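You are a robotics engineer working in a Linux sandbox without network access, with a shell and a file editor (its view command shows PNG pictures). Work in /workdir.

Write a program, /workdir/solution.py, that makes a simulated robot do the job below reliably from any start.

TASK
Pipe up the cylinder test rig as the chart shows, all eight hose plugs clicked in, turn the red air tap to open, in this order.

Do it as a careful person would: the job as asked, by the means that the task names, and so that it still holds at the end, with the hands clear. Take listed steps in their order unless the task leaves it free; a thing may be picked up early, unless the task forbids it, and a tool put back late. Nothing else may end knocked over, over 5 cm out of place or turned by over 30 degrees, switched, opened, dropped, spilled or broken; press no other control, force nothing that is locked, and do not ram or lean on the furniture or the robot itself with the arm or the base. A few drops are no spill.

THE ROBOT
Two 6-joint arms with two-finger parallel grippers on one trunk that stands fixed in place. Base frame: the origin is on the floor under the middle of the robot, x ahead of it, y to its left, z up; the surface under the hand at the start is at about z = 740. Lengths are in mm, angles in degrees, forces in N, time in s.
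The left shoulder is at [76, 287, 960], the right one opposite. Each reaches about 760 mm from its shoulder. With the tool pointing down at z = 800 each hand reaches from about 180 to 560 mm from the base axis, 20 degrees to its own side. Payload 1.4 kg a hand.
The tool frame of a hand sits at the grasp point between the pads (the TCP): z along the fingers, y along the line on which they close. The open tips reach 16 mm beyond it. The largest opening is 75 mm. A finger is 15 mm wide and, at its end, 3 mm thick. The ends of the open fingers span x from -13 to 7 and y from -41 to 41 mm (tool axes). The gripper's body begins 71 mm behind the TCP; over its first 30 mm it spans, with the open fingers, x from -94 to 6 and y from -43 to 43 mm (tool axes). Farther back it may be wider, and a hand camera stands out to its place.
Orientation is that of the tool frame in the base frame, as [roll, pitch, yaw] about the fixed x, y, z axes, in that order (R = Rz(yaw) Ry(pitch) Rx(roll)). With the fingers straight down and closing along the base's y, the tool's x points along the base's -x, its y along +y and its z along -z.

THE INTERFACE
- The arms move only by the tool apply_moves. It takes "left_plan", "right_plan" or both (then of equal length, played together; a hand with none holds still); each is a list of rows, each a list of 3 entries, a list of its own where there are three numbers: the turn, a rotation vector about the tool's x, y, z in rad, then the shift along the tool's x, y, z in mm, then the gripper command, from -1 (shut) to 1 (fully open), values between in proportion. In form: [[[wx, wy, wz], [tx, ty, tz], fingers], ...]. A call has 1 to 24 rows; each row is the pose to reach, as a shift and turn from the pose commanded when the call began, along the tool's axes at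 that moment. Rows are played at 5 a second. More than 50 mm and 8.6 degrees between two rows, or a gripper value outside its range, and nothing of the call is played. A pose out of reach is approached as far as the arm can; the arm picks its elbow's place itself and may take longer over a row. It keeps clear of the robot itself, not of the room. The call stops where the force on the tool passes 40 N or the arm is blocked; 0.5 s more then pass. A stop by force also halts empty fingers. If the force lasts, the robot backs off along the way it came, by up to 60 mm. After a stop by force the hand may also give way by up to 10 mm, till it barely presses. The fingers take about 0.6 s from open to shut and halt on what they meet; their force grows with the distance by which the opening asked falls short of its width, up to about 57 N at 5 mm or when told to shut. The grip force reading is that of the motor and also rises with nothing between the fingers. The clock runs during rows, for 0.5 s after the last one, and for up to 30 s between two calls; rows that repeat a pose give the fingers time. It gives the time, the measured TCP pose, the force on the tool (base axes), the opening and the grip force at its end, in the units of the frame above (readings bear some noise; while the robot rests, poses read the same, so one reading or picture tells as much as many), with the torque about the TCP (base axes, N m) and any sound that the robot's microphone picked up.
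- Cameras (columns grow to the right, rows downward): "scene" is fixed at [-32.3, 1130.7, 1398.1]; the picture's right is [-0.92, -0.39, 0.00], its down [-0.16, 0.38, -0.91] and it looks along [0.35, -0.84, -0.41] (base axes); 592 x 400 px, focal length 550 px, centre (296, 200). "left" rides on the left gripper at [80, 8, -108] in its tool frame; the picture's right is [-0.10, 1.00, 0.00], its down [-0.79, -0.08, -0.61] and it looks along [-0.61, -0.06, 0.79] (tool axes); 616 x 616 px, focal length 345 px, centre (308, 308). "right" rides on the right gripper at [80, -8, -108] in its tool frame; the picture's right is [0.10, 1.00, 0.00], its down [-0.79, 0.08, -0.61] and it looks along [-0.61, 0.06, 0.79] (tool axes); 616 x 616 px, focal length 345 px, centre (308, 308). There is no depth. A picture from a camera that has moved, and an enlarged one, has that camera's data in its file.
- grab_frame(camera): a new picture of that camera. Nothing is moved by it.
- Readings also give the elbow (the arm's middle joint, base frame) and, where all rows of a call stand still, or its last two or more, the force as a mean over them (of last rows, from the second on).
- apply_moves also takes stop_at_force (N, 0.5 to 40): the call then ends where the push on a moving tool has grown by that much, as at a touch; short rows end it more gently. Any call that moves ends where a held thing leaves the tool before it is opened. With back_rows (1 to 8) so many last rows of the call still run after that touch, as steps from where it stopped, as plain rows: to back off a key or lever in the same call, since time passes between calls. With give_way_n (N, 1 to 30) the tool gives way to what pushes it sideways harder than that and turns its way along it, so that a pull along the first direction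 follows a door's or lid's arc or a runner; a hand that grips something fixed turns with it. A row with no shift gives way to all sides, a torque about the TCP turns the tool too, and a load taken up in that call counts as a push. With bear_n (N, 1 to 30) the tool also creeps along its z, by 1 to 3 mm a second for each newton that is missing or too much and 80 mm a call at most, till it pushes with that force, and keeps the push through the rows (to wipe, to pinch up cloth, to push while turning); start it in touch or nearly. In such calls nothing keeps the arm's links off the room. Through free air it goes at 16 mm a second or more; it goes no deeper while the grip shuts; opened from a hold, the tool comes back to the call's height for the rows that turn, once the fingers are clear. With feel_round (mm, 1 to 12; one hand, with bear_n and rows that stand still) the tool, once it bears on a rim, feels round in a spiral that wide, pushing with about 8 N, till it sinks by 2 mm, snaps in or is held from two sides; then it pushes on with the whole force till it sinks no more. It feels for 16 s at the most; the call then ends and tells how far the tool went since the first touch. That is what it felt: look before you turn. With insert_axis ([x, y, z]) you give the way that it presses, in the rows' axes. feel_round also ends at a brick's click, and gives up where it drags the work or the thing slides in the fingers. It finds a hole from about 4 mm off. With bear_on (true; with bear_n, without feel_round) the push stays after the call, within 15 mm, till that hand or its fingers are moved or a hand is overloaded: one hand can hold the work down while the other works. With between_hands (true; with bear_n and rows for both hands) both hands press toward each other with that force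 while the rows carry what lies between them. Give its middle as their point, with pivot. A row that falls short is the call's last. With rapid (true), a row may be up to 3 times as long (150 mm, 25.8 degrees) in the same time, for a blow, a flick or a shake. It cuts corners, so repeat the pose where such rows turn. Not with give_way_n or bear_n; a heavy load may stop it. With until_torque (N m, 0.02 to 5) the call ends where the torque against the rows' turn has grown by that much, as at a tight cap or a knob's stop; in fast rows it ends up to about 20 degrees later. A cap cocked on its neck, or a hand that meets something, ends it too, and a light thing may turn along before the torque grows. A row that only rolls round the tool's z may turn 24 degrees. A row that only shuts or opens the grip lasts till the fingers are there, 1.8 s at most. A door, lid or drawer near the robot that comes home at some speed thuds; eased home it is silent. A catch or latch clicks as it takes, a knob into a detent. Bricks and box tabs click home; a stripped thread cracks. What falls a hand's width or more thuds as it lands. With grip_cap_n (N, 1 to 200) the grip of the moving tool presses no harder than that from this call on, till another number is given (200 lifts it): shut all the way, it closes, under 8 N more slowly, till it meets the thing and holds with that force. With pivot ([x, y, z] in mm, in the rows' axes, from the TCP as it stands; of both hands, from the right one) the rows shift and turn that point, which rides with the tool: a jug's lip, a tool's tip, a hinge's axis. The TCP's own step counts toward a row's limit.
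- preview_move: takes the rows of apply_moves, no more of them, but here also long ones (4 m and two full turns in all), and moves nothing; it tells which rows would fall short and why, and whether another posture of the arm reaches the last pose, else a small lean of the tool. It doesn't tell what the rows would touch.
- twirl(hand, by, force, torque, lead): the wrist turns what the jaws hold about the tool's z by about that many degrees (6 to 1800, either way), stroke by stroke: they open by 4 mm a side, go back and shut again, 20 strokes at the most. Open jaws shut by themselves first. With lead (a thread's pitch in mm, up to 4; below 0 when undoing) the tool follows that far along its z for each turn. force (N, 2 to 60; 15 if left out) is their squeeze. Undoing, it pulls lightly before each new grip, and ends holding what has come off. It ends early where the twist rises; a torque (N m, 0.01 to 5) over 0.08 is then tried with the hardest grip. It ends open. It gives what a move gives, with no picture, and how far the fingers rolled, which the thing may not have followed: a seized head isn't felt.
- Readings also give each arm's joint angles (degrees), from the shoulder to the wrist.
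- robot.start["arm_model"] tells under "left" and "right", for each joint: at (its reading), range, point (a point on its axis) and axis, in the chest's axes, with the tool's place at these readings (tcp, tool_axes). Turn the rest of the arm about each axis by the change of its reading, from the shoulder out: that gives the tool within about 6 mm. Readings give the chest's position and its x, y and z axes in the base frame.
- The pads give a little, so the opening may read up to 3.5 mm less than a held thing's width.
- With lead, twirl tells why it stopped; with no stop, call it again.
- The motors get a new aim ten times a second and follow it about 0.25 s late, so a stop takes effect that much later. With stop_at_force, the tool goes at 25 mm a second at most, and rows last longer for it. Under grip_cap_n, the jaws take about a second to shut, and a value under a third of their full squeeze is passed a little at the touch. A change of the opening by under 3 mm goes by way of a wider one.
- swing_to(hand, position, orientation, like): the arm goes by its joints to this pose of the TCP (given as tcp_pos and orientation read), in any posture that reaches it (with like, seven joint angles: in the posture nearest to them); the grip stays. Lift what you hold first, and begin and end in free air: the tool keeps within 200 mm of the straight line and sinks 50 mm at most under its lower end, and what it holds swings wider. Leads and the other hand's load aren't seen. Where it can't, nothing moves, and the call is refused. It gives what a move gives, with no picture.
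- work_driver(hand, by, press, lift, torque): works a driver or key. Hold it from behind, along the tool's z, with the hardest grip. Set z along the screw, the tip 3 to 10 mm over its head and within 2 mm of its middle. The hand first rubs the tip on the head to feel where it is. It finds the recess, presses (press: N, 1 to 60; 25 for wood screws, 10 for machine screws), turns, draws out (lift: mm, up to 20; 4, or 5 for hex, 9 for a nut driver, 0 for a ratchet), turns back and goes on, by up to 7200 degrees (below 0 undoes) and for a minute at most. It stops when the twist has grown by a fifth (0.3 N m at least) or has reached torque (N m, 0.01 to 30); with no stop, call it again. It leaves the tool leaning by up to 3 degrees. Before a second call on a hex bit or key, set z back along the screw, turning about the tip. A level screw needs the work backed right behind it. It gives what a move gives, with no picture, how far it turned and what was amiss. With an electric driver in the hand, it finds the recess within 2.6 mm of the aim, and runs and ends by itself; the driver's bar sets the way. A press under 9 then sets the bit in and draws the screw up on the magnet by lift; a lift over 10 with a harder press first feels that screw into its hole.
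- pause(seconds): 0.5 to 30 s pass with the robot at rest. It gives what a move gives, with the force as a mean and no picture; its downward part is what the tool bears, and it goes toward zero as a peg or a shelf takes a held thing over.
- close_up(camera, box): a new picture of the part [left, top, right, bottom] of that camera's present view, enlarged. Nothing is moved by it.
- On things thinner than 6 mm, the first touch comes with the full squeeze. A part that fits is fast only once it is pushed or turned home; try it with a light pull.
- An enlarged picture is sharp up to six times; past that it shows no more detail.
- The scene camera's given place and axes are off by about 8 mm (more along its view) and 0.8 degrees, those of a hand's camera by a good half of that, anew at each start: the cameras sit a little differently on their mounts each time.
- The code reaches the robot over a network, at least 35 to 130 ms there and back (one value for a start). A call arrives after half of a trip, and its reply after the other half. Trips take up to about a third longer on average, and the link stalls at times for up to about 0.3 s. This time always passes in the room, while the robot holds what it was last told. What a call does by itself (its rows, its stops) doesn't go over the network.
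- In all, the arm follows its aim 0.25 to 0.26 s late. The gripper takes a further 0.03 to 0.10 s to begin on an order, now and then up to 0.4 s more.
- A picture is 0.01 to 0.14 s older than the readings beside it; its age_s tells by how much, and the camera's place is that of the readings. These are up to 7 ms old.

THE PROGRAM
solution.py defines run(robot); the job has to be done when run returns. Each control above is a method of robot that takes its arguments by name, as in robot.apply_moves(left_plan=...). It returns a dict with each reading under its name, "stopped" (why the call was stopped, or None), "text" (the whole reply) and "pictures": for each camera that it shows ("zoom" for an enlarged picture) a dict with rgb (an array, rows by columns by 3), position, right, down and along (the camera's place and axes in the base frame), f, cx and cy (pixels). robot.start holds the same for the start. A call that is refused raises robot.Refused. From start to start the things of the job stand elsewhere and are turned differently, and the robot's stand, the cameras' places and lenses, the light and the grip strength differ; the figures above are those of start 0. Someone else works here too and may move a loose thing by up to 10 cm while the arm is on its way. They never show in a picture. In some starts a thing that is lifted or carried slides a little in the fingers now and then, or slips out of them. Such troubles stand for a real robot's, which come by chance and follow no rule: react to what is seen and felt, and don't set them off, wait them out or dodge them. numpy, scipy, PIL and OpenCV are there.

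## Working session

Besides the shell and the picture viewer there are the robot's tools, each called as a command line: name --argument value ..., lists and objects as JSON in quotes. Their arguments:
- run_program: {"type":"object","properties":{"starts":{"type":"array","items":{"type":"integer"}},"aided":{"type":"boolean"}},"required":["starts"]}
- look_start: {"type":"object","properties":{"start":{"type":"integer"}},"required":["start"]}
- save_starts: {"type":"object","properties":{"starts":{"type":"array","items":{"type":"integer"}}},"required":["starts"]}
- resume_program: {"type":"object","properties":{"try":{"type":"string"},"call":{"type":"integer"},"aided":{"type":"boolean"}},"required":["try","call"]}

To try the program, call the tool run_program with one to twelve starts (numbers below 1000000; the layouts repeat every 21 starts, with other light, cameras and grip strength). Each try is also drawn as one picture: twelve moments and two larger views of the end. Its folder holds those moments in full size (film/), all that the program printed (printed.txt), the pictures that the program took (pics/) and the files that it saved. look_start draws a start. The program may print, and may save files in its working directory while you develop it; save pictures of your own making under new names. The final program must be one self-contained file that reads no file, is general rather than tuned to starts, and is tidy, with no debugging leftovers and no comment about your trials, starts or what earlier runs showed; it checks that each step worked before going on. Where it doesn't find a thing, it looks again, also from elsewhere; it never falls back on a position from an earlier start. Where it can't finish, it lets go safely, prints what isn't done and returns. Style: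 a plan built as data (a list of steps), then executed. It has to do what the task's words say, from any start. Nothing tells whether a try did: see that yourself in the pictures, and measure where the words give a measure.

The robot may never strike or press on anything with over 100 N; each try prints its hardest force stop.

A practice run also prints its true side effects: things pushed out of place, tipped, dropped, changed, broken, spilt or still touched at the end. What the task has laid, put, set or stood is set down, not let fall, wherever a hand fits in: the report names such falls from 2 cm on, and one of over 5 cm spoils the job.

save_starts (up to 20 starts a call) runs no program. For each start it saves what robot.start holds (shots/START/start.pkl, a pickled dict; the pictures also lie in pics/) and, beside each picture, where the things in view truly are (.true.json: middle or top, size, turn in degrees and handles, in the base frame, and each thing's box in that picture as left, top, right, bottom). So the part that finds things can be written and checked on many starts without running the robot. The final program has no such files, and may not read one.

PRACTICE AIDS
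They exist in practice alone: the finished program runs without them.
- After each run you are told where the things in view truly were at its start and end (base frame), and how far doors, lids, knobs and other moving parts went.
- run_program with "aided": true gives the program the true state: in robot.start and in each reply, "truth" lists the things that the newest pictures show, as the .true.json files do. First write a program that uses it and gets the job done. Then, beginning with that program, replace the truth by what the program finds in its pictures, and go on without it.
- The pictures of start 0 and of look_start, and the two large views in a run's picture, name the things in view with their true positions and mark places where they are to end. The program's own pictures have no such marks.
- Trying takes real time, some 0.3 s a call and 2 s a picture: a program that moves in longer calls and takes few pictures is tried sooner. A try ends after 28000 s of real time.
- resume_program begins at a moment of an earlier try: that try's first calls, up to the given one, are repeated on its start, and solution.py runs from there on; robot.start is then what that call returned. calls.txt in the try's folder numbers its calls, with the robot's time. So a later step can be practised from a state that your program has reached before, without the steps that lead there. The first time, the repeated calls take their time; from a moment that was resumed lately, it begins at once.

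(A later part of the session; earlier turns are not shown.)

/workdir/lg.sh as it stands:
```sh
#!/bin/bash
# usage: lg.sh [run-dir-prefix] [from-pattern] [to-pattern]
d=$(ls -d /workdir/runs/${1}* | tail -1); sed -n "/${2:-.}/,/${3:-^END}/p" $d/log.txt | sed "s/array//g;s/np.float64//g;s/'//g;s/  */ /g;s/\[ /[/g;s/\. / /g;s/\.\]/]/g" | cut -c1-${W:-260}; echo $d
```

run_program --starts '[2,4,13]' --aided true

```text
start 2: the program ran to its end; ended at 515 s after 358 calls; force stops 0; side effects: none; picture: runs/020_start2/film.png
truly, at the start (base frame, mm): yellow air hose middle [380.0, 282.0, 744.0]; yellow hose plug middle [287.0, 306.0, 748.0], turned 92.0 degrees; yellow hose plug middle [289.0, 252.0, 748.0], turned 92.0 degrees; blue air hose middle [334.0, 180.0, 744.0]; blue hose plug middle [240.0, 195.0, 748.0], turned 97.0 degrees; blue hose plug middle [247.0, 141.0, 748.0], turned 97.0 degrees; yellow air hose middle [374.0, -263.0, 744.0]; yellow hose plug middle [284.0, -232.0, 748.0], turned 88.0 degrees; yellow hose plug middle [281.0, -286.0, 748.0], turned 87.0 degrees; blue air hose middle [482.0, -416.0, 744.0]; blue hose plug middle [410.0, -353.0, 748.0], turned 65.0 degrees; blue hose plug middle [387.0, -401.0, 748.0], turned 64.0 degrees; red air tap middle [466.0, -155.0, 796.0], turned to 0.0 degrees (shut 0.0, open -90.0); blue t-shirt middle [218.0, 553.0, 766.0], its own corners (two of the hem, then the upper outer ends) [[329.0, 500.0, 742.0], [207.0, 477.0, 742.0], [311.0, 623.0, 751.0], [305.0, 425.0, 741.0]], the middle of its top edge [117.0, 519.0, 743.0], 17% lying open; piping chart middle [624.0, -40.0, 873.0], turned -91.0 degrees; folded green t-shirt middle [527.0, 541.0, 769.0], turned -89.0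 degrees
truly, at the end (base frame, mm): yellow air hose middle [439.0, 24.0, 895.0]; yellow hose plug middle [469.0, 70.0, 806.0], turned 28.0 degrees; yellow hose plug middle [394.0, -15.0, 806.0], turned 120.0 degrees; blue air hose middle [439.0, 49.0, 894.0]; blue hose plug middle [394.0, 75.0, 806.0], turned 27.0 degrees; blue hose plug middle [469.0, 20.0, 806.0], turned 110.0 degrees; yellow air hose middle [394.0, -42.0, 892.0]; yellow hose plug middle [319.0, -65.0, 806.0], turned 147.0 degrees; yellow hose plug middle [469.0, -30.0, 806.0], turned 162.0 degrees; blue air hose middle [394.0, -111.0, 890.0]; blue hose plug middle [319.0, -155.0, 806.0], turned 161.0 degrees; blue hose plug middle [469.0, -80.0, 806.0], turned -177.0 degrees; red air tap middle [469.0, -152.0, 796.0], turned to -90.0 degrees (shut 0.0, open -90.0); valve bonnet middle [281.0, -522.0, 767.0], turned 90.0 degrees; valve bonnet middle [344.0, -519.0, 767.0], turned 85.0 degrees; blue t-shirt middle [218.0, 553.0, 766.0], its own corners (two of the hem, then the upper outer ends) [[329.0, 500.0, 742.0], [207.0, 477.0, 742.0], [311.0, 623.0, 751.0], [305.0, 425.0, 741.0]], the middle of its top edge [117.0, 519.0, 743.0], 17% lying open
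truly, parts that move: red air tap turns from 0 (shut) to -90 (open) degrees: 0 at the start, -90 to 0 on the way, -90 at the end
yellow hose into 1: the free yellow plug had to be moved first
blue hose into 4: the blue plug has moved to where the hand doesn't fit
The rig is piped up and the tap is open.

start 4: the program ran to its end; ended at 369 s after 270 calls; force stops 0; side effects: none; picture: runs/020_start4/film.png
truly, at the start (base frame, mm): yellow air hose middle [456.0, 268.0, 744.0]; yellow hose plug middle [384.0, 330.0, 748.0], turned 65.0 degrees; yellow hose plug middle [362.0, 281.0, 748.0], turned 65.0 degrees; blue air hose middle [380.0, 272.0, 749.0]; blue hose plug middle [288.0, 263.0, 748.0], turned 110.0 degrees; blue hose plug middle [306.0, 212.0, 748.0], turned 110.0 degrees; yellow air hose middle [390.0, -194.0, 744.0]; yellow hose plug middle [297.0, -172.0, 748.0], turned 93.0 degrees; yellow hose plug middle [300.0, -226.0, 748.0], turned 93.0 degrees; blue air hose middle [424.0, -355.0, 744.0]; blue hose plug middle [359.0, -286.0, 748.0], turned 60.0 degrees; blue hose plug middle [332.0, -332.0, 748.0], turned 60.0 degrees; red air tap middle [466.0, -105.0, 796.0], turned to 0.0 degrees (shut 0.0, open -90.0); piping chart middle [630.0, 23.0, 873.0], turned -88.0 degrees
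truly, at the end (base frame, mm): yellow air hose middle [378.0, 71.0, 878.0]; yellow hose plug middle [371.0, 70.0, 773.0], turned 118.0 degrees; yellow hose plug middle [394.0, 35.0, 806.0], turned 120.0 degrees; blue air hose middle [438.0, 99.0, 894.0]; blue hose plug middle [395.0, 125.0, 807.0], turned 33.0 degrees; blue hose plug middle [469.0, 70.0, 806.0], turned 97.0 degrees; yellow air hose middle [390.0, -194.0, 744.0]; yellow hose plug middle [297.0, -172.0, 748.0], turned 93.0 degrees; yellow hose plug middle [300.0, -226.0, 748.0], turned 93.0 degrees; blue air hose middle [424.0, -355.0, 744.0]; blue hose plug middle [359.0, -286.0, 748.0], turned 60.0 degrees; blue hose plug middle [332.0, -332.0, 748.0], turned 60.0 degrees; red air tap middle [466.0, -105.0, 796.0], turned to 0.0 degrees (shut 0.0, open -90.0); valve bonnet middle [281.0, -472.0, 767.0], turned 90.0 degrees; valve bonnet middle [344.0, -470.0, 767.0], turned 85.0 degrees; valve bonnet middle [404.0, -472.0, 767.0], turned 91.0 degrees
truly, parts that move: red air tap turns from 0 (shut) to -90 (open) degrees: 0 at the start, 0 to 0 on the way, 0 at the end
yellow hose into 1: the free yellow plug had to be moved first
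yellow hose into 1: the yellow plug is no longer where it was seen
yellow hose into 1: the yellow plug has moved to where the hand doesn't fit
yellow hose into 1: the free yellow plug had to be moved first
yellow hose into 1: the yellow plug has moved to where the hand doesn't fit
yellow hose into 1: the free yellow plug had to be moved first
yellow hose into 1: the free yellow plug can't be gripped
yellow hose into 1: the free yellow plug can't be gripped
yellow hose into 1: the free yellow plug can't be gripped
yellow hose into 1: the free yellow plug can't be gripped
yellow hose into 1: the free yellow plug can't be gripped
yellow hose into 1: the free yellow plug can't be gripped
Not done: yellow hose into 1; make room; find the rig; yellow hose into D; yellow hose into 3; blue hose into C; blue hose into 4; check the plugs; open the air tap; take the hand clear

start 13: the program ran to its end; ended at 597 s after 401 calls; force stops 1, the hardest at 46 N; side effects: none; picture: runs/020_start13/film.png
truly, at the start (base frame, mm): yellow air hose middle [427.0, 269.0, 744.0]; yellow hose plug middle [333.0, 284.0, 748.0], turned 97.0 degrees; yellow hose plug middle [340.0, 231.0, 748.0], turned 97.0 degrees; blue air hose middle [503.0, 150.0, 744.0]; blue hose plug middle [419.0, 193.0, 748.0], turned 77.0 degrees; blue hose plug middle [407.0, 141.0, 748.0], turned 77.0 degrees; yellow air hose middle [434.0, -285.0, 744.0]; yellow hose plug middle [353.0, -234.0, 748.0], turned 74.0 degrees; yellow hose plug middle [338.0, -286.0, 748.0], turned 74.0 degrees; blue air hose middle [501.0, -393.0, 744.0]; blue hose plug middle [416.0, -351.0, 748.0], turned 80.0 degrees; blue hose plug middle [407.0, -404.0, 748.0], turned 80.0 degrees;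 red air tap middle [516.0, -155.0, 796.0], turned to 0.0 degrees (shut 0.0, open -90.0); blue t-shirt middle [268.0, 553.0, 766.0], its own corners (two of the hem, then the upper outer ends) [[379.0, 500.0, 742.0], [258.0, 477.0, 742.0], [361.0, 623.0, 751.0], [355.0, 425.0, 741.0]], the middle of its top edge [167.0, 519.0, 743.0], 17% lying open; folded green t-shirt middle [578.0, 541.0, 769.0], turned -89.0 degrees; valve bonnet middle [331.0, -522.0, 767.0], turned 90.0 degrees
truly, at the end (base frame, mm): yellow air hose middle [481.0, 35.0, 895.0]; yellow hose plug middle [519.0, 70.0, 806.0], turned 52.0 degrees; yellow hose plug middle [444.0, -15.0, 806.0], turned 118.0 degrees; blue air hose middle [494.0, 43.0, 891.0]; blue hose plug middle [444.0, 75.0, 806.0], turned 26.0 degrees; blue hose plug middle [519.0, 20.0, 806.0], turned 95.0 degrees; yellow air hose middle [445.0, -42.0, 892.0]; yellow hose plug middle [370.0, -65.0, 806.0], turned 148.0 degrees; yellow hose plug middle [519.0, -30.0, 806.0], turned 161.0 degrees; blue air hose middle [437.0, -109.0, 890.0]; blue hose plug middle [369.0, -154.0, 809.0], turned 166.0 degrees; blue hose plug middle [518.0, -80.0, 807.0], turned 179.0 degrees; red air tap middle [519.0, -152.0, 796.0], turned to -90.0 degrees (shut 0.0, open -90.0); valve bonnet middle [331.0, -522.0, 767.0], turned 90.0 degrees; valve bonnet middle [394.0, -520.0, 767.0], turned 85.0 degrees; valve bonnet middle [454.0, -522.0, 767.0], turned 91.0 degrees
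truly, parts that move: red air tap turns from 0 (shut) to -90 (open) degrees: 0 at the start, -90 to 0 on the way, -90 at the end
blue hose into C: stopped in row 2 (right hand): the held thing left the tool; the commanded pose is now the measured one
blue hose into C: the right hand fell short
blue hose into C: the right hand fell short
blue hose into C: the right hand fell short
blue hose into C: the right hand fell short
blue hose into C: the right hand fell short
open the air tap: stopped in row 11 (right hand): the force on the tool passed its limit at 46 N (the readings are from after the stop); the commanded pose is now the measured one
The rig is piped up and the tap is open.
```

```bash
cd /workdir; W=170 ./lg.sh 020_start4 'STEP yellow hose into B' 'STEP check' | grep -v -E 'heldfit|^ travel' | head -36; W=260 ./lg.sh 020_start13 'STEP blue hose into C' 'STEP check' | grep -v -E 'heldfit|^(left|right|chest|taken|stops)|TEXT' | head -24
```

```text
STEP yellow hose into B left #77 t107
 survey [[-83.5 435.1 747.7] az-25 t87 s0.80 d[1.5 0.1 -0.3] Ty65t90, [-110.2 380.4 747.9] az-21 t88 s0.80 d[-2.2 1.4 -0.1] Ty68t90]
 loose #86 agree 100 [[-109.2 379.7 750.1] az-22 t90 s0.86 d[-1.2 0.7 2.1] Ty68t90]
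 took #90 t131 [-99.4 376.7 789.7][-22 -26 0] F[1 -0 -4] op12.9 [-1.8 0 12.1] a63.1 b0.0
 held #96 t140 [-98.3 155.2 836.3][30 63 -0] F[-0 0 1] op12.9 [-2.5 -0.1 12 ] a63.4 b-0.4 | [-88.1 161 828.6] az-5 t1 s0.83 d[-0.1 0 -0.4] Ty120t1
 settle [-1.1 0.1 -1.7] [-0.2 0.3 -2.2] [-0.2 0.9 1.5] [0.1 -0.3 1 ] [0.4 -0.1 0.7]
 # 107 apply_moves {heard: snap}
 press B True [0.4 -0.2 4.7] (0,1,-5.5|4) (0,0,-10.3|9) (-1,-0,-12.2|12) (-1,-0,-13.5|14) (-2,-1,-17.7|14) (1,2,-13.2|2) (1,1,-11.6|-5) (1,1,-13.6|0)
 released #113 t160 [-137.9 104.3 843.4][30 64 0] F[0 4 1] op27.0
STEP yellow hose into 1 left #113 t160
 loose #116 agree 197 [[-99.2 194.7 772.8] az126 t9 s0.67 d[-1.2 1.7 -0.2] Ty119t9]
 loose #119 agree 193 [[-99.8 193.1 772.5] az127 t9 s0.71 d[-1.8 0.1 -0.5] Ty119t9]
 loose #122 agree 156 [[-97.3 193.5 772.7] az103 t6 s0.76 d[0.7 1.5 -0.3] Ty114t6]
 took #128 t179 [-106.3 193.2 812.5][-0 31 -6] F[0 -0 -2] op12.9 [1.1 0 15.3] a30.6 b0.0
 released #134 t187 [-149.8 174.5 863.7][0 32 -1] F[2 -3 -1] op27.0
PRINT yellow hose into 1: the free yellow plug had to be moved first
 loose #138 agree 229 [[-101.6 177.4 796.9] az140 t12 s0.68 d[-5.6 1.4 3.9] Ty120t10]
 loose #141 agree 203 [[-100.4 174.8 794.3] az144 t10 s0.78 d[-4.4 -1.2 1.3] Ty120t10]
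 loose #145 agree 13 []
PRINT yellow hose into 1: the yellow plug is no longer where it was seen
 loose #149 agree 234 [[-100.6 175.7 773.3] az91 t10 s0.72 d[-1.6 -0.3 0.3] Ty115t10]
 loose #152 agree 186 [[-100.3 175.5 772.7] az90 t10 s0.77 d[-1.3 -0.5 -0.3] Ty115t10]
 loose #155 agree 161 [[-101.5 175.3 772.4] az52 t20 s0.82 d[-0.5 0.3 0.4] Ty101t21]
PRINT yellow hose into 1: the yellow plug has moved to where the hand doesnt fit
 loose #159 agree 222 [[-102.3 175.2 773.2] az77 t11 s0.63 d[-1.3 -0.8 0.2] Ty110t11]
 loose #162 agree 188 [[-102.2 175.4 772.4] az75 t11 s0.82 d[-1.2 -0.6 -0.6] Ty110t11]
 loose #165 agree 146 [[-99.5 177.2 772.6] az61 t14 s0.77 d[0.5 1.2 0.6] Ty110t14]
 took #171 t234 [-108.7 183.3 810.6][-0 33 -12] F[-0 -0 -2] op12.9 [0.1 0 11.6] a40.4 b-0.0
 released #175 t240 [-122.6 175.1 791.1][-2 41 -1] F[0 2 2] op27.0
PRINT yellow hose into 1: the free yellow plug had to be moved first
 loose #179 agree 197 [[-100 189.1 772.7] az85 t4 s0.70 d[-0 1.1 -0.3] Ty113t4]
 loose #182 agree 193 [[-100.3 188.1 772.5] az77 t4 s0.75 d[-0.3 0.1 -0.5] Ty113t4]
 loose #185 agree 154 [[-100.7 189.1 772.6] az38 t15 s0.79 d[0.3 1.1 0.6] Ty100t16]
PRINT yellow hose into 1: the yellow plug has moved to where the hand doesnt fit
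 loose #189 agree 222 [[-103.1 185.9 773.4] az63 t6 s0.65 d[-1.1 -0.1 0.4] Ty112t6]
 loose #192 agree 190 [[-102.6 185.5 773 ] az57 t6 s0.77 d[-0.6 -0.5 -0 ] Ty112t6]
STEP blue hose into C right #229 t337
 travel #230 t342 [-223.7 -156.4 1003.2][-1 -9 2] F[-0 1 -2] op26.9 cpu0.2
 travel #233 t347 [-218.8 -155.8 995.7][-0 18 1] F[4 1 2] op74.5 cpu0.2
 survey [[-106.3 -198.2 748 ] az-10 t88 s0.81 d[-3.3 -2.2 -0 ] Ty80t90, [-111.2 -250.4 747 ] az-10 t87 s0.77 d[0.8 -1.4 -1 ] Ty80t90]
 travel #236 t353 [-76.4 -203.8 796.1][-10 -23 0] F[-4 1 0] op26.6 cpu0.2
 loose #238 agree 0 [[-101.9 -198.5 750.8] az-10 t90 s0.89 d[1.1 -2.5 2.8] Ty80t90]
 settle [6.3 -1.6 -3.7] [5.3 -0.6 -4.8] [1.1 -0.4 -5.8] [5.8 -0.4 -3.3] [0.6 -0.1 0 ]
 took #248 t366 [-98.5 -199.1 792.8][-11 -27 -0] F[0 -1 -1] op12.9 [-5.1 0 12.6] a62.3 b0.0
 # 250 apply_moves STOP: stopped in row 2 (right hand): the held thing left the tool; the commanded pose is now the measured one {}
PRINT blue hose into C: stopped in row 2 (right hand): the held thing left the tool; the commanded pose is now the measured one
 released #252 t370 [-87.9 -200.2 815.8][-10 -24 0] F[1 -0 -0] op26.9
 travel #253 t374 [-219.4 -90.7 1004.5][-1 -10 0] F[2 -1 1] op26.9 cpu0.2
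 travel #256 t380 [-217.7 -91.3 993.4][-0 19 -0] F[4 0 3] op74.5 cpu0.2
 survey [[-115.8 -249 748 ] az-8 t88 s0.80 d[-3.8 0 0 ] Ty81t90, [-99 -192.3 747.5] az-11 t87 s0.74 d[1 -0.3 -0.5] Ty79t90]
 travel #259 t388 [-64.6 -198.3 794.1][-10 -21 0] F[-12 2 0] op26.6 cpu0.3
 loose #261 agree 0 [[-99.7 -191.7 750.3] az-11 t90 s0.89 d[0.3 0.3 2.3] Ty79t90]
 # 263 apply_moves {right hand out of reach, approached as far as the arm can: row 1 (row 1: joint 4 at its end (1 is at the shoulder); short by 5.0 mm and 2.0 degrees)}
PRINT blue hose into C: the right hand fell short
 released #264 t391 [-80.9 -195.2 770 ][-12 -26 0] F[3 -1 -3] op26.6
 # 265 apply_moves {right hand out of reach, approached as far as the arm can: row 1 (row 1: joint 4 at its end (1 is at the shoulder); short by 12.0 mm and 0.0 degrees)}
PRINT blue hose into C: the right hand fell short
 # 267 apply_moves {right hand out of reach, approached as far as the arm can: row 1 (row 1: joint 4 at its end (1 is at the shoulder); short by 12.0 mm and 1.0 degrees)}
PRINT blue hose into C: the right hand fell short
 # 269 apply_moves {right hand out of reach, approached as far as the arm can: row 2 (row 2: joint 4 at its end (1 is at the shoulder); short by 30.0 mm and 1.0 degrees)}
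```

```bash
cd /workdir && W=200 ./lg.sh 020_start13 'press C' | grep -v -E 'heldfit|^(left|right|chest|taken|stops)|TEXT' | grep -v -E '^ (loose|travel #[23][0-5])' | cut -c1-190 | head -34;  W=200 ./lg.sh 020_start2 'STEP open' 
```

```text
 press C True [-1.8 -0.8 3 ] (-1,-2,-4.0|4) (-1,-2,-5.8|6) (-2,-2,-9.0|3) (-2,-3,-11.6|10) (-3,-3,-12.9|14) (-4,-3,-17.2|11) (-0,-2,-13.0|0) (0,-2,-11.6|-6) (-1,-2,-12.8|-2)
 released #323 t474 [-174.1 -73.5 843.2][70 64 -1] F[-0 2 -2] op26.9
STEP blue hose into 4 right #323 t474
 took #340 t496 [-105.7 -20.3 811.9][60 64 9] F[-0 -0 -2] op12.9 [-2.6 -0 12.8] a63.1 b-0.0
 held #348 t505 [-1.7 64 852.2][90 64 0] F[2 -1 0] op12.9 [-3.6 -0.1 15.6] a62.1 b0.6 | [-1.5 79.6 844 ] az-94 t2 s0.88 d[-0.5 0.6 1 ] Ty175t1
 # 356 apply_moves {heard: snap}
 press 4 True [-0.2 -0.2 4.3] (-0,-0,-5.2|5) (-0,-1,-9.4|9) (-1,-1,-11.5|11) (-1,-1,-13.0|14) (-2,-1,-18.0|15) (0,1,-12.2|1) (1,0,-9.7|-5) (1,1,-12.2|3)
 released #362 t523 [0.5 -4.2 840.7][89 62 1] F[0 1 -1] op26.9
STEP check the plugs right #362 t523
 travel #364 t532 [-237.8 106.9 925.8][10 44 3] F[1 3 0] op26.9 cpu1.5
 travel #366 t535 [-219.1 7.5 893.8][34 51 -2] F[1 2 0] op26.9 cpu0.3
 travel #368 t539 [-164.8 -60.8 884.4][60 45 -1] F[-2 0 0] op26.9 cpu0.3
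 travel #370 t543 [-177.9 82.7 942.4][26 25 2] F[-2 -2 -2] op26.9 cpu0.3
STEP open the air tap right #371 t543
 travel #373 t550 [-30.9 -65.5 866.6][75 28 -0] F[-4 1 0] op66.1 cpu0.5
 tap 3 [0.0]
 travel #376 t553 [-1.7 -50.9 833.7][93 49 -0] F[-1 1 1] op66.1 cpu0.3
 # 383 apply_moves {right hand out of reach, approached as far as the arm can: "row 1 (row 1: the arm cant take that pose from this posture; short by 0.0 mm and 4.0 degrees)"}
 # 385 apply_moves STOP: stopped in row 11 (right hand): the force on the tool passed its limit at 46 N (the readings are from after the stop); the commanded pose is now the measured one {}
PRINT open the air tap: stopped in row 11 (right hand): the force on the tool passed its limit at 46 N (the readings are from after the stop); the commanded pose is now the measured one
 travel #387 t576 [-40.6 -52.6 887.1][55 29 -0] F[-1 0 -1] op66.4 cpu0.3
 tap -77 [-73.0]
 travel #390 t579 [-3.7 -51 841.8][90 49 -0] F[-3 1 0] op66.4 cpu0.4
 travel #398 t593 [-38.7 -42.5 880.9][54 31 -0] F[2 -0 -2] op65.8 cpu0.4
 tap -91 [-90.0]
STEP take the hand clear right #400 t593
 travel #401 t597 [-229.4 -225.8 1024.4][-1 -2 1] F[1 -0 1] op65.8 cpu0.2
PRINT The rig is piped up and the tap is open.
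END 401 597.2
/workdir/runs/020_start13
STEP open the air tap right #329 t466
 travel #331 t473 [-19.7 -58.7 880.2][75 30 -0] F[0 -0 2] op66.1 cpu0.4
 tap 2 [0.0]
 travel #334 t476 [-1.7 -50.6 841.4][92 50 0] F[-3 1 0] op66.1 cpu0.3
 travel #343 t494 [-25.4 -57.1 877.6][75 30 1] F[-3 1 0] op66.1 cpu0.3
 tap -73 [-70.4]
 travel #346 t496 [0 -50.7 841.1][90 50 -0] F[-3 1 0] op66.1 cpu0.3
 travel #355 t510 [-26.9 -58 879.7][75 30 1] F[-0 0 -2] op65.8 cpu0.3
 tap -91 [-90.0]
STEP take the hand clear right #357 t510
 travel #358 t514 [-188.9 -224.3 1021.3][1 -1 1] F[0 0 -2] op65.8 cpu0.2
PRINT The rig is piped up and the tap is open.
END 358 514.5
/workdir/runs/020_start2
```

```bash
cd /workdir && wc -l src/*.py dev/dbg.py && cat src/a_geom.py src/d_hand.py
```

```text
  122 src/a_geom.py
  175 src/b_view.py
  204 src/c_plug.py
  285 src/d_hand.py
   96 src/e_room.py
  182 src/f_grip.py
  289 src/g_job.py
   68 src/h_plan.py
  121 dev/dbg.py
 1542 total
"""Pipes up the cylinder test rig as its chart shows and then opens the air tap.

All places are given in the rig's own frame: the origin is on the floor under the tap's
pivot, x points to the chart, y to the left, z up (mm). Each hand learns from pictures of
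the rig where it truly is in that frame.
"""
import itertools
from typing import NamedTuple

import cv2
import numpy as np
from scipy.optimize import least_squares
from scipy.spatial.distance import cdist
from scipy.spatial.transform import Rotation

EX, EY, UP = np.eye(3)

# ---------------------------------------------------------------- the things of the job

TABLE_Z, PLATE_Z, SOCKET_Z = 740.0, 750.0, 796.0
SOCKETS = {"1": (0, 225), "2": (0, 175), "3": (0, 125), "4": (0, 75),
           "A": (-75, 230), "B": (-75, 140), "C": (-150, 0), "D": (-150, 90)}
# Headings from which a hand comes to each socket, in order of choice.
APPROACHES = {"A": (-65, -55, -75, -45), "2": (5, -5, 15, -15), "B": (30, 25, 20, 15),
              "1": (-65, -55, -75, -45), "D": (58, 65, 50, 40), "3": (70, 65, 60, 55),
              "C": (70, 60, 80, 50), "4": (90, 80, 70, 60)}
RIG_MIDDLE = np.array([-70.0, 110.0, 770.0])
TAP_HANDLE, TAP_OPEN = np.array([0.0, 0.0, 799.0]), -90

# A plug, measured from the middle of its hexagon toward the hose: its radius along the way,
# where it has round rims (and how many points stand for each), where its flanks are sampled.
PLUG_TIP, HEX_FRONT, HEX_REAR, PLUG_REAR, HEX_R = -27.5, -10.5, 8.6, 18.5, 8.08
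PROFILE = np.array([(PLUG_TIP, 1.7), (-26.3, 3.0), (-14.51, 3.0), (-14.5, 6.85),
                    (HEX_REAR - 0.01, 7.0), (HEX_REAR, 5.9), (13.5, 5.9), (PLUG_REAR, 3.85)])
RIMS = ((PLUG_TIP, 8), (-26.3, 8), (-14.51, 8), (-14.5, 28), (PLUG_REAR, 10))
FLANKS = (-25.5, -24, -22.5, -17.5, -16.2, -13.7, -12.6, -11.5, 10.5, 12, 14, 15.2, 16.4, 17.6)
SEAT_DEPTH, HOSE_LENGTH = 13.0, 265.0


# ---------------------------------------------------------------- geometry

def unit(v):
    return v / np.linalg.norm(v, axis=-1, keepdims=True)


def turn(vector):
    """The rotation matrix of a rotation vector."""
    return cv2.Rodrigues(np.asarray(vector, float).reshape(3, 1))[0]


def turn_vector(matrix):
    return Rotation.from_matrix(matrix).as_rotvec()


def turn_between(a, b):
    """The shortest rotation that takes the direction a to b."""
    n = np.cross(a, b)
    return turn(n * np.arctan2(np.linalg.norm(n), a @ b) / (np.linalg.norm(n) + 1e-12))


def angle_between(a, b):
    return np.degrees(np.arccos(np.clip(unit(a) @ unit(b), -1, 1)))


def apart(p0, R0, p1, R1):
    """How far two poses are apart, in mm, counting a radian as 300 mm."""
    return max(np.linalg.norm(p1 - p0), 300 * np.linalg.norm(cv2.Rodrigues(R0.T @ R1)[0]))


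def attitude(yaw, lean):
    """Tool axes for a heading and a lean of the fingers forward from straight down."""
    return turn(UP * np.radians(yaw)) @ turn(-EY * np.radians(lean)) @ np.diag([-1.0, 1, -1])


def socket(name):
    return np.array([*SOCKETS[name], SOCKET_Z], float)


def seat(name):
    """Where the middle of a plug is once it has clicked into a socket."""
    return socket(name) - (PLUG_TIP + SEAT_DEPTH) * UP


class Chain:
    """The six joints of an arm, as the robot itself reckons with them."""

    def __init__(self, model, chest):
        self.used = [i for i, axis in enumerate(model["axis"]) if np.any(axis)]
        self.at = np.array(model["at"])[self.used]
        self.low, self.high = np.array(model["range"])[self.used].T
        self.points = np.array(model["point"])[self.used] + chest
        self.axes = unit(np.array(model["axis"])[self.used])
        self.tcp = np.array(model["tcp"]) + chest
        self.tool = turn(turn_vector(np.array(model["tool_axes"]).T))

    def links(self, q):
        """The tool's place and axes, and a point on and the axis of each joint."""
        R, t, points, axes = np.eye(3), np.zeros(3), [], []
        for point, axis, angle in zip(self.points, self.axes, np.radians(q - self.at)):
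            points.append(R @ point + t)
            axes.append(R @ axis)
            R = R @ turn(axis * angle)
            t = points[-1] - R @ point
        return R @ self.tcp + t, R @ self.tool, np.array(points), np.array(axes)

    def pose(self, q):
        return self.links(q)[:2]

    def solve(self, p, R, q, margin=0.0, offsets=0.0):
        """Joint angles near q for a pose, and by about how many mm they miss it."""
        for _ in range(40):
            now, axes_now, points, axes = self.links(q + offsets)
            miss = np.r_[p - now, 200 * turn_vector(R @ axes_now.T)]
            if np.linalg.norm(miss) < 0.02:
                break
            J = np.r_[np.cross(axes, now - points).T, 200 * axes.T]
            step = np.degrees(np.linalg.solve(J.T @ J + 25 * np.eye(6), J.T @ miss))
            q = np.clip(q + step * min(1, 20 / np.abs(step).max()),
                        self.low + margin, self.high - margin)
        return q, np.linalg.norm(miss)


# ---------------------------------------------------------------- a hand and its camera

class Setback(Exception):
    """A step didn't work out as planned."""


def picture_axes(picture):
    return turn(turn_vector(np.array([picture[k] for k in ("right", "down", "along")]).T))


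def find_fingertips(pictures):
    """The pixels of both open fingertips: the dark that stays while the background moves."""
    grey = np.max([blur(rgb.max(2), 0.6) for rgb in pictures], 0)[220:360, 160:460]
    grey = cv2.resize(grey, None, fx=4, fy=4, interpolation=cv2.INTER_CUBIC)
    dark = grey < 0.6 * np.percentile(grey, 8) + 0.4 * np.median(grey[:100])
    dark = cv2.morphologyEx(dark.astype(np.uint8), cv2.MORPH_OPEN, np.ones((5, 5)))
    count, labels, stats, _ = cv2.connectedComponentsWithStats(dark)
    tips = []
    for k in sorted(range(1, count), key=lambda k: -stats[k, cv2.CC_STAT_AREA])[:2]:
        top = stats[k, cv2.CC_STAT_TOP]
        column = np.nonzero(labels[top:top + 20] == k)[1].mean()
        tips.append(((column + 0.5) / 4 + 159.5, top / 4 + 219.5))
    return np.array(sorted(tips))


def gripper_balls(sign, opening):
    """Balls (x, y, z, radius) in the tool's frame that stand for the gripper and its camera."""
    fingers = [(x, side * (opening / 2 + y), z, 1)
               for z, back in ((16, -4), (8, -11), (-2, -21), (-17, -32), (-34, -46), (-55, -98))
               for x in [*range(6, back, -20), back]
               for y in (1, 2 + 0.35 * (16 - z)) for side in (-1, 1)]
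    body = [(x, y, -76, 10) for x in range(-91, 0, 22) for y in range(-36, 37, 24)]
    wrist = [(-44, 0, z, 31) for z in range(-110, -200, -25)] + [(-44, 0, -230, 55)]
    camera = [(x, 0, -124, 6) for x in range(0, 70, 15)] + [(86, 8 * sign, -120, 18)]
    return np.array(fingers + body + wrist + camera, float)


def placed(balls, p, R):
    return np.c_[p + balls[:, :3] @ R.T, balls[:, 3]]


def box_gap(balls, boxes):
    """The least gap between balls and boxes (given by two corners), below 0 where they meet."""
    X = balls[:, None, :3]
    out = np.maximum(boxes[:, :3] - X, X - boxes[:, 3:])
    gaps = np.linalg.norm(np.maximum(out, 0), axis=2) + np.minimum(out.max(2), 0)
    return (gaps - balls[:, 3:]).min()


class Hand:
    """An arm, moved in the rig's frame. Its errors are learned from pictures of the rig."""

    # Joint offsets, turn and shift of the shoulder, turn and shift of the camera.
    DOUBT = np.r_[[2.5] * 6, np.radians([1, 1, 5]), 300, 300, 6, np.radians([0.5] * 3), [4] * 3]
    # How far each joint trails its command, and over how long a way that builds up (degrees).
    PLAY = np.array([0.22, 0.55, 0.28, 0.27, 0.27, 0.22])
    ONSET = np.array([0.22, 0.14, 0.12, 0.4, 0.35, 0.25])
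    # How stiffly each joint holds its command, in N m per radian.
    STIFFNESS = np.array([80.0, 80, 80, 10, 10, 10])
    # The robot's own stand and shoulders, in its base frame.
    BODY = np.array([[-300, -450, 800, 152, 450, 850], [0, 255, 800, 112, 330, 985],
                     [0, -330, 800, 112, -255, 985]])

    def __init__(self, robot, side):
        start = robot.start
        self.robot, self.side, self.sign = robot, side, 1 if side == "left" else -1
        self.chain = Chain(start["arm_model"][side], np.array(start["chest position"]))
        self.read(start)
        self.command, self.trend, self.slack, self.grip = self.q, np.zeros(6), self.PLAY, 1.0
        p, R = self.chain.pose(self.q)
        picture = start["pictures"][side]
        self.mount = R.T @ picture_axes(picture), R.T @ (picture["position"] - p)
        self.errors, self.sightings, self.fingertips = np.zeros(18), [], None
        self.gains, self.held, self.trail = np.ones(3), None, []
        self.home = np.array([20.0 * self.sign, 20, 85, 50, 90, 0])

    def read(self, reply):
        value = lambda name: np.array(reply[f"{self.side}_{name}"], float)
        R = Rotation.from_euler("xyz", value("orientation"), degrees=True).as_matrix()
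        self.q = self.chain.solve(value("tcp_pos"), R, value("joint angles")[self.chain.used],
                                  margin=-5)[0]
        self.opening, self.force, self.reply = value("opening"), value("force"), reply

    # What the joint readings mean.

    def pose(self, q=None, errors=None):
        errors = self.errors if errors is None else errors
        p, R = self.chain.pose((self.q if q is None else q) + errors[:6])
        base, shoulder = turn(errors[6:9]), self.chain.points[0]
        return base @ (p - shoulder) + shoulder + errors[9:12], base @ R

    def joints(self, p, R, near=None, margin=1.0):
        """The joint readings at which the tool has a pose, or None if it can't have it."""
        base, shoulder = turn(self.errors[6:9]), self.chain.points[0]
        q, miss = self.chain.solve(base.T @ (p - shoulder - self.errors[9:12]) + shoulder,
                                   base.T @ R, self.q if near is None else near,
                                   margin, self.errors[:6])
        return q if miss < 0.5 and self.body_gap(q) > margin - 2 else None

    def body_gap(self, q):
        """How much nearer to the robot's body the gripper may come than at these readings."""
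        return box_gap(placed(gripper_balls(self.sign, 45), *self.chain.pose(q)), self.BODY) - 16

    def stance(self, ahead, aside, height, lean):
        """The joint readings for a place before the robot, so far to the hand's own side."""
        place = np.array([ahead, self.sign * aside, height], float)
        return self.chain.solve(place, attitude(0, lean), self.home, margin=2)[0]

    def camera_on_tool(self, errors=None):
        errors = self.errors if errors is None else errors
        return turn(errors[12:15]) @ self.mount[0], self.mount[1] + errors[15:]

    def camera(self, q=None, errors=None):
        (p, R), (axes, place) = self.pose(q, errors), self.camera_on_tool(errors)
        return R @ axes, p + R @ place

    def learn(self):
        """Fits the errors to all sightings of the rig and of the fingertips."""
        def misses(scaled):
            errors, parts = scaled * self.DOUBT, [scaled]
            for q, R, t, weight in self.sightings:
                axes, place = self.camera(q, errors)
                parts.append(weight @ np.r_[cv2.Rodrigues(axes @ R.T)[0][:, 0], place - t])
            if self.fingertips:
                picture, half, seen = self.fingertips
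                tips = np.array([[5.6, -half, 16], [5.6, half, 16]])
                off = View(picture, *self.camera_on_tool(errors)).pixels(tips) - seen
                parts += [off.mean(0) / 0.6, (off[1] - off[0]) / [1.5, 0.6]]
            return np.concatenate(parts)
        fit = least_squares(misses, self.errors / self.DOUBT, loss="soft_l1", f_scale=2,
                            max_nfev=12, ftol=1e-3)
        self.errors = fit.x * self.DOUBT

    # Looking.

    def look(self):
        """A new picture. Where it shows the rig, the hand learns from it."""
        picture = self.robot.grab_frame(camera=self.side)["pictures"][self.side]
        view = View(picture, *self.camera())
        settled = len(self.sightings) >= 4
        starts = [view] if settled else RIG.guesses(view, 35)
        fits = [RIG.fit(start, (6, 4, 3, 2, 2), *((0.4, 2.5) if settled else (2, 10)))
                for start in starts]
        fitted, agreeing, information = max(fits, key=lambda fit: fit[1], default=(view, 0, 0))
        view.agreeing = agreeing
        if agreeing >= (60 if settled else 130):
            self.gains = RIG.white(fitted) if agreeing > 130 else self.gains
            self.sight(fitted, information)
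            view.R, view.t = self.camera()
        view.rgb = view.rgb * self.gains.astype(np.float32)
        return view

    def sight(self, view, information):
        doubt = np.linalg.inv(information + 1e-6 * np.eye(6))
        doubt += np.diag([np.radians(0.12) ** 2] * 3 + [0.5 ** 2] * 3)
        weight = np.linalg.inv(np.linalg.cholesky(doubt))
        self.sightings = self.sightings[:8] + self.sightings[8:][-16:]
        self.sightings.append((self.q, view.R, view.t, weight))
        self.learn()

    def zoom(self, view, X, size):
        """An enlarged part of the present view, so many mm wide around a point."""
        half = int(np.clip(size / 2 * view.f / view.depth(X), 52, 300))
        u, v = (int(c) for c in np.clip(view.pixels(X), half, len(view.rgb) - half))
        picture = self.robot.close_up(camera=self.side, box=[u - half, v - half, u + half, v + half])
        near = View(picture["pictures"]["zoom"], view.R, view.t)
        near.rgb = near.rgb * self.gains.astype(np.float32)
        return near

    # Moving.

    def play(self, commands):
        """Plays joint commands as rows; tells whether all of them ran."""
        ends = [self.command] + commands
        commands = [q for a, b in zip(ends, ends[1:]) for q in self.sweep(b, 40, a)]
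        for first in range(0, len(commands), 24):
            batch = commands[first:first + 24]
            p0, R0 = self.chain.pose(self.command)
            rows = [[turn_vector(R0.T @ R).tolist(), (R0.T @ (p - p0)).tolist(), self.grip]
                    for p, R in map(self.chain.pose, batch)]
            try:
                self.read(self.robot.apply_moves(**{f"{self.side}_plan": rows}))
            except self.robot.Refused as refusal:
                raise Setback(f"a move was refused: {refusal}")
            self.command = batch[-1]
            if self.reply["stopped"] or "out of reach" in self.reply["text"]:
                self.command, self.trend = self.q, np.zeros(6)
                return False
        return True

    def follow(self, way, rest=1):
        """Goes through joint readings, taking up each joint's play where it turns back."""
        lead, before, commands = self.command - self.q - self.trend * self.slack, self.q, []
        for q in way:
            change = np.where(np.abs(q - before) > 0.03, q - before, 0)
            self.trend, before = np.clip(self.trend + change / self.ONSET, -1, 1), q
            commands.append(q + lead + self.trend * self.slack)
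        self.trail += way if self.held else []
        if not self.play(commands + commands[-1:] * rest):
            raise Setback(self.reply["stopped"] or f"the {self.side} hand fell short")

    def line(self, p, R, step=30.0, begin=None):
        """Joint readings along a straight way to a pose, or None if it leaves the reach."""
        q = self.q if begin is None else begin
        p0, R0 = self.pose(q)
        by = turn_vector(R0.T @ R)
        count = int(apart(p0, R0, p, R) / step) + 1
        way = []
        for part in np.arange(1, count + 1) / count:
            q = self.joints(p0 + part * (p - p0), R0 @ turn(part * by), q)
            if q is None:
                return None
            way.append(q)
        return way

    def sweep(self, goal, step=30.0, begin=None):
        """Joint readings along the way on which all joints turn evenly to the goal."""
        q = self.q if begin is None else begin
        pieces = 1 + int(np.abs(goal - q).max() / 10)
        poses = [self.chain.pose(q + part * (goal - q)) for part in np.linspace(0, 1, pieces + 1)]
        longest = max(apart(*a, *b) for a, b in zip(poses, poses[1:]))
        count = int(pieces * longest / step) + 1
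        return [q + part * (goal - q) for part in np.arange(1, count + 1) / count]

    def move(self, p, R=None, step=30.0):
        way = self.line(p, self.pose()[1] if R is None else R, step)
        if way is None:
            raise Setback(f"the {self.side} hand can't reach there")
        self.follow(way)

    def settle(self, p, R, within=0.8, tries=4):
        """Nudges the tool till it reads a pose closely, and learns the joints' play there."""
        goal = self.joints(p, R)
        for _ in range(0 if goal is None else tries):
            (now, axes), trend = self.pose(), self.trend
            if np.linalg.norm(p - now) + 40 * np.linalg.norm(turn_vector(R @ axes.T)) < within + 0.4:
                break
            self.follow([self.q + 0.8 * (goal - self.q)])
            change = self.trend - trend
            self.slack = np.clip(self.slack - (self.q - goal) * change / (change ** 2 + 1.5),
                                 0.2 * self.PLAY, 1.6 * self.PLAY)

    def spring(self, point, force, torque=np.zeros(3)):
        """By how much the joints' commands must lead for a force at a point of the tool."""
        p, R, points, axes = self.chain.links(self.q + self.errors[:6])
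        moments = np.cross(axes, p + R @ point - points) @ force / 1000 + axes @ torque
        return np.degrees(moments / self.STIFFNESS)

    def relax(self):
        """Takes back whatever the hand presses or pulls with."""
        self.play([self.q] * 2)
        self.trend = np.zeros(6)

    def set_fingers(self, opening):
        grip = float(np.clip(opening / 37.5 - 1, -1, 1))
        if grip != self.grip:
            self.grip = grip
            self.play([self.command] * 3)


def viewpoint(hand, target, yaw, lean, distance, above=20):
    """The tool pose at which the camera sees a target so many degrees off its fingers' side."""
    R, angle = attitude(yaw, lean), np.radians(37.6 - above)
    way = np.array([-np.sin(angle), 0, np.cos(angle)])
    return target - R @ (distance * way + hand.mount[1]), R


def find_rig(hand):
    """Searches the table before the robot for the rig; tells whether it was found."""
    picture = hand.robot.grab_frame(camera=hand.side)["pictures"][hand.side]
    R, t = hand.camera(errors=np.zeros(18))
    best = None, 130, None
    for x in (480, 580, 380):
        for y in (-100, 0, -200, 100, -300):
            for guess in RIG.guesses(View(picture, R, t - [x, y, 0]), 35)[:2]:
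                best = max(best, RIG.fit(guess, (6, 4, 3, 2, 2), 2, 40), key=lambda fit: fit[1])
            if best[1] > 200:
                break
        if best[1] > 200:
            break
    if best[0] is None:
        return False
    hand.errors[9:11] = (best[0].t - t)[:2]
    hand.sight(best[0], best[2])
    return True
```

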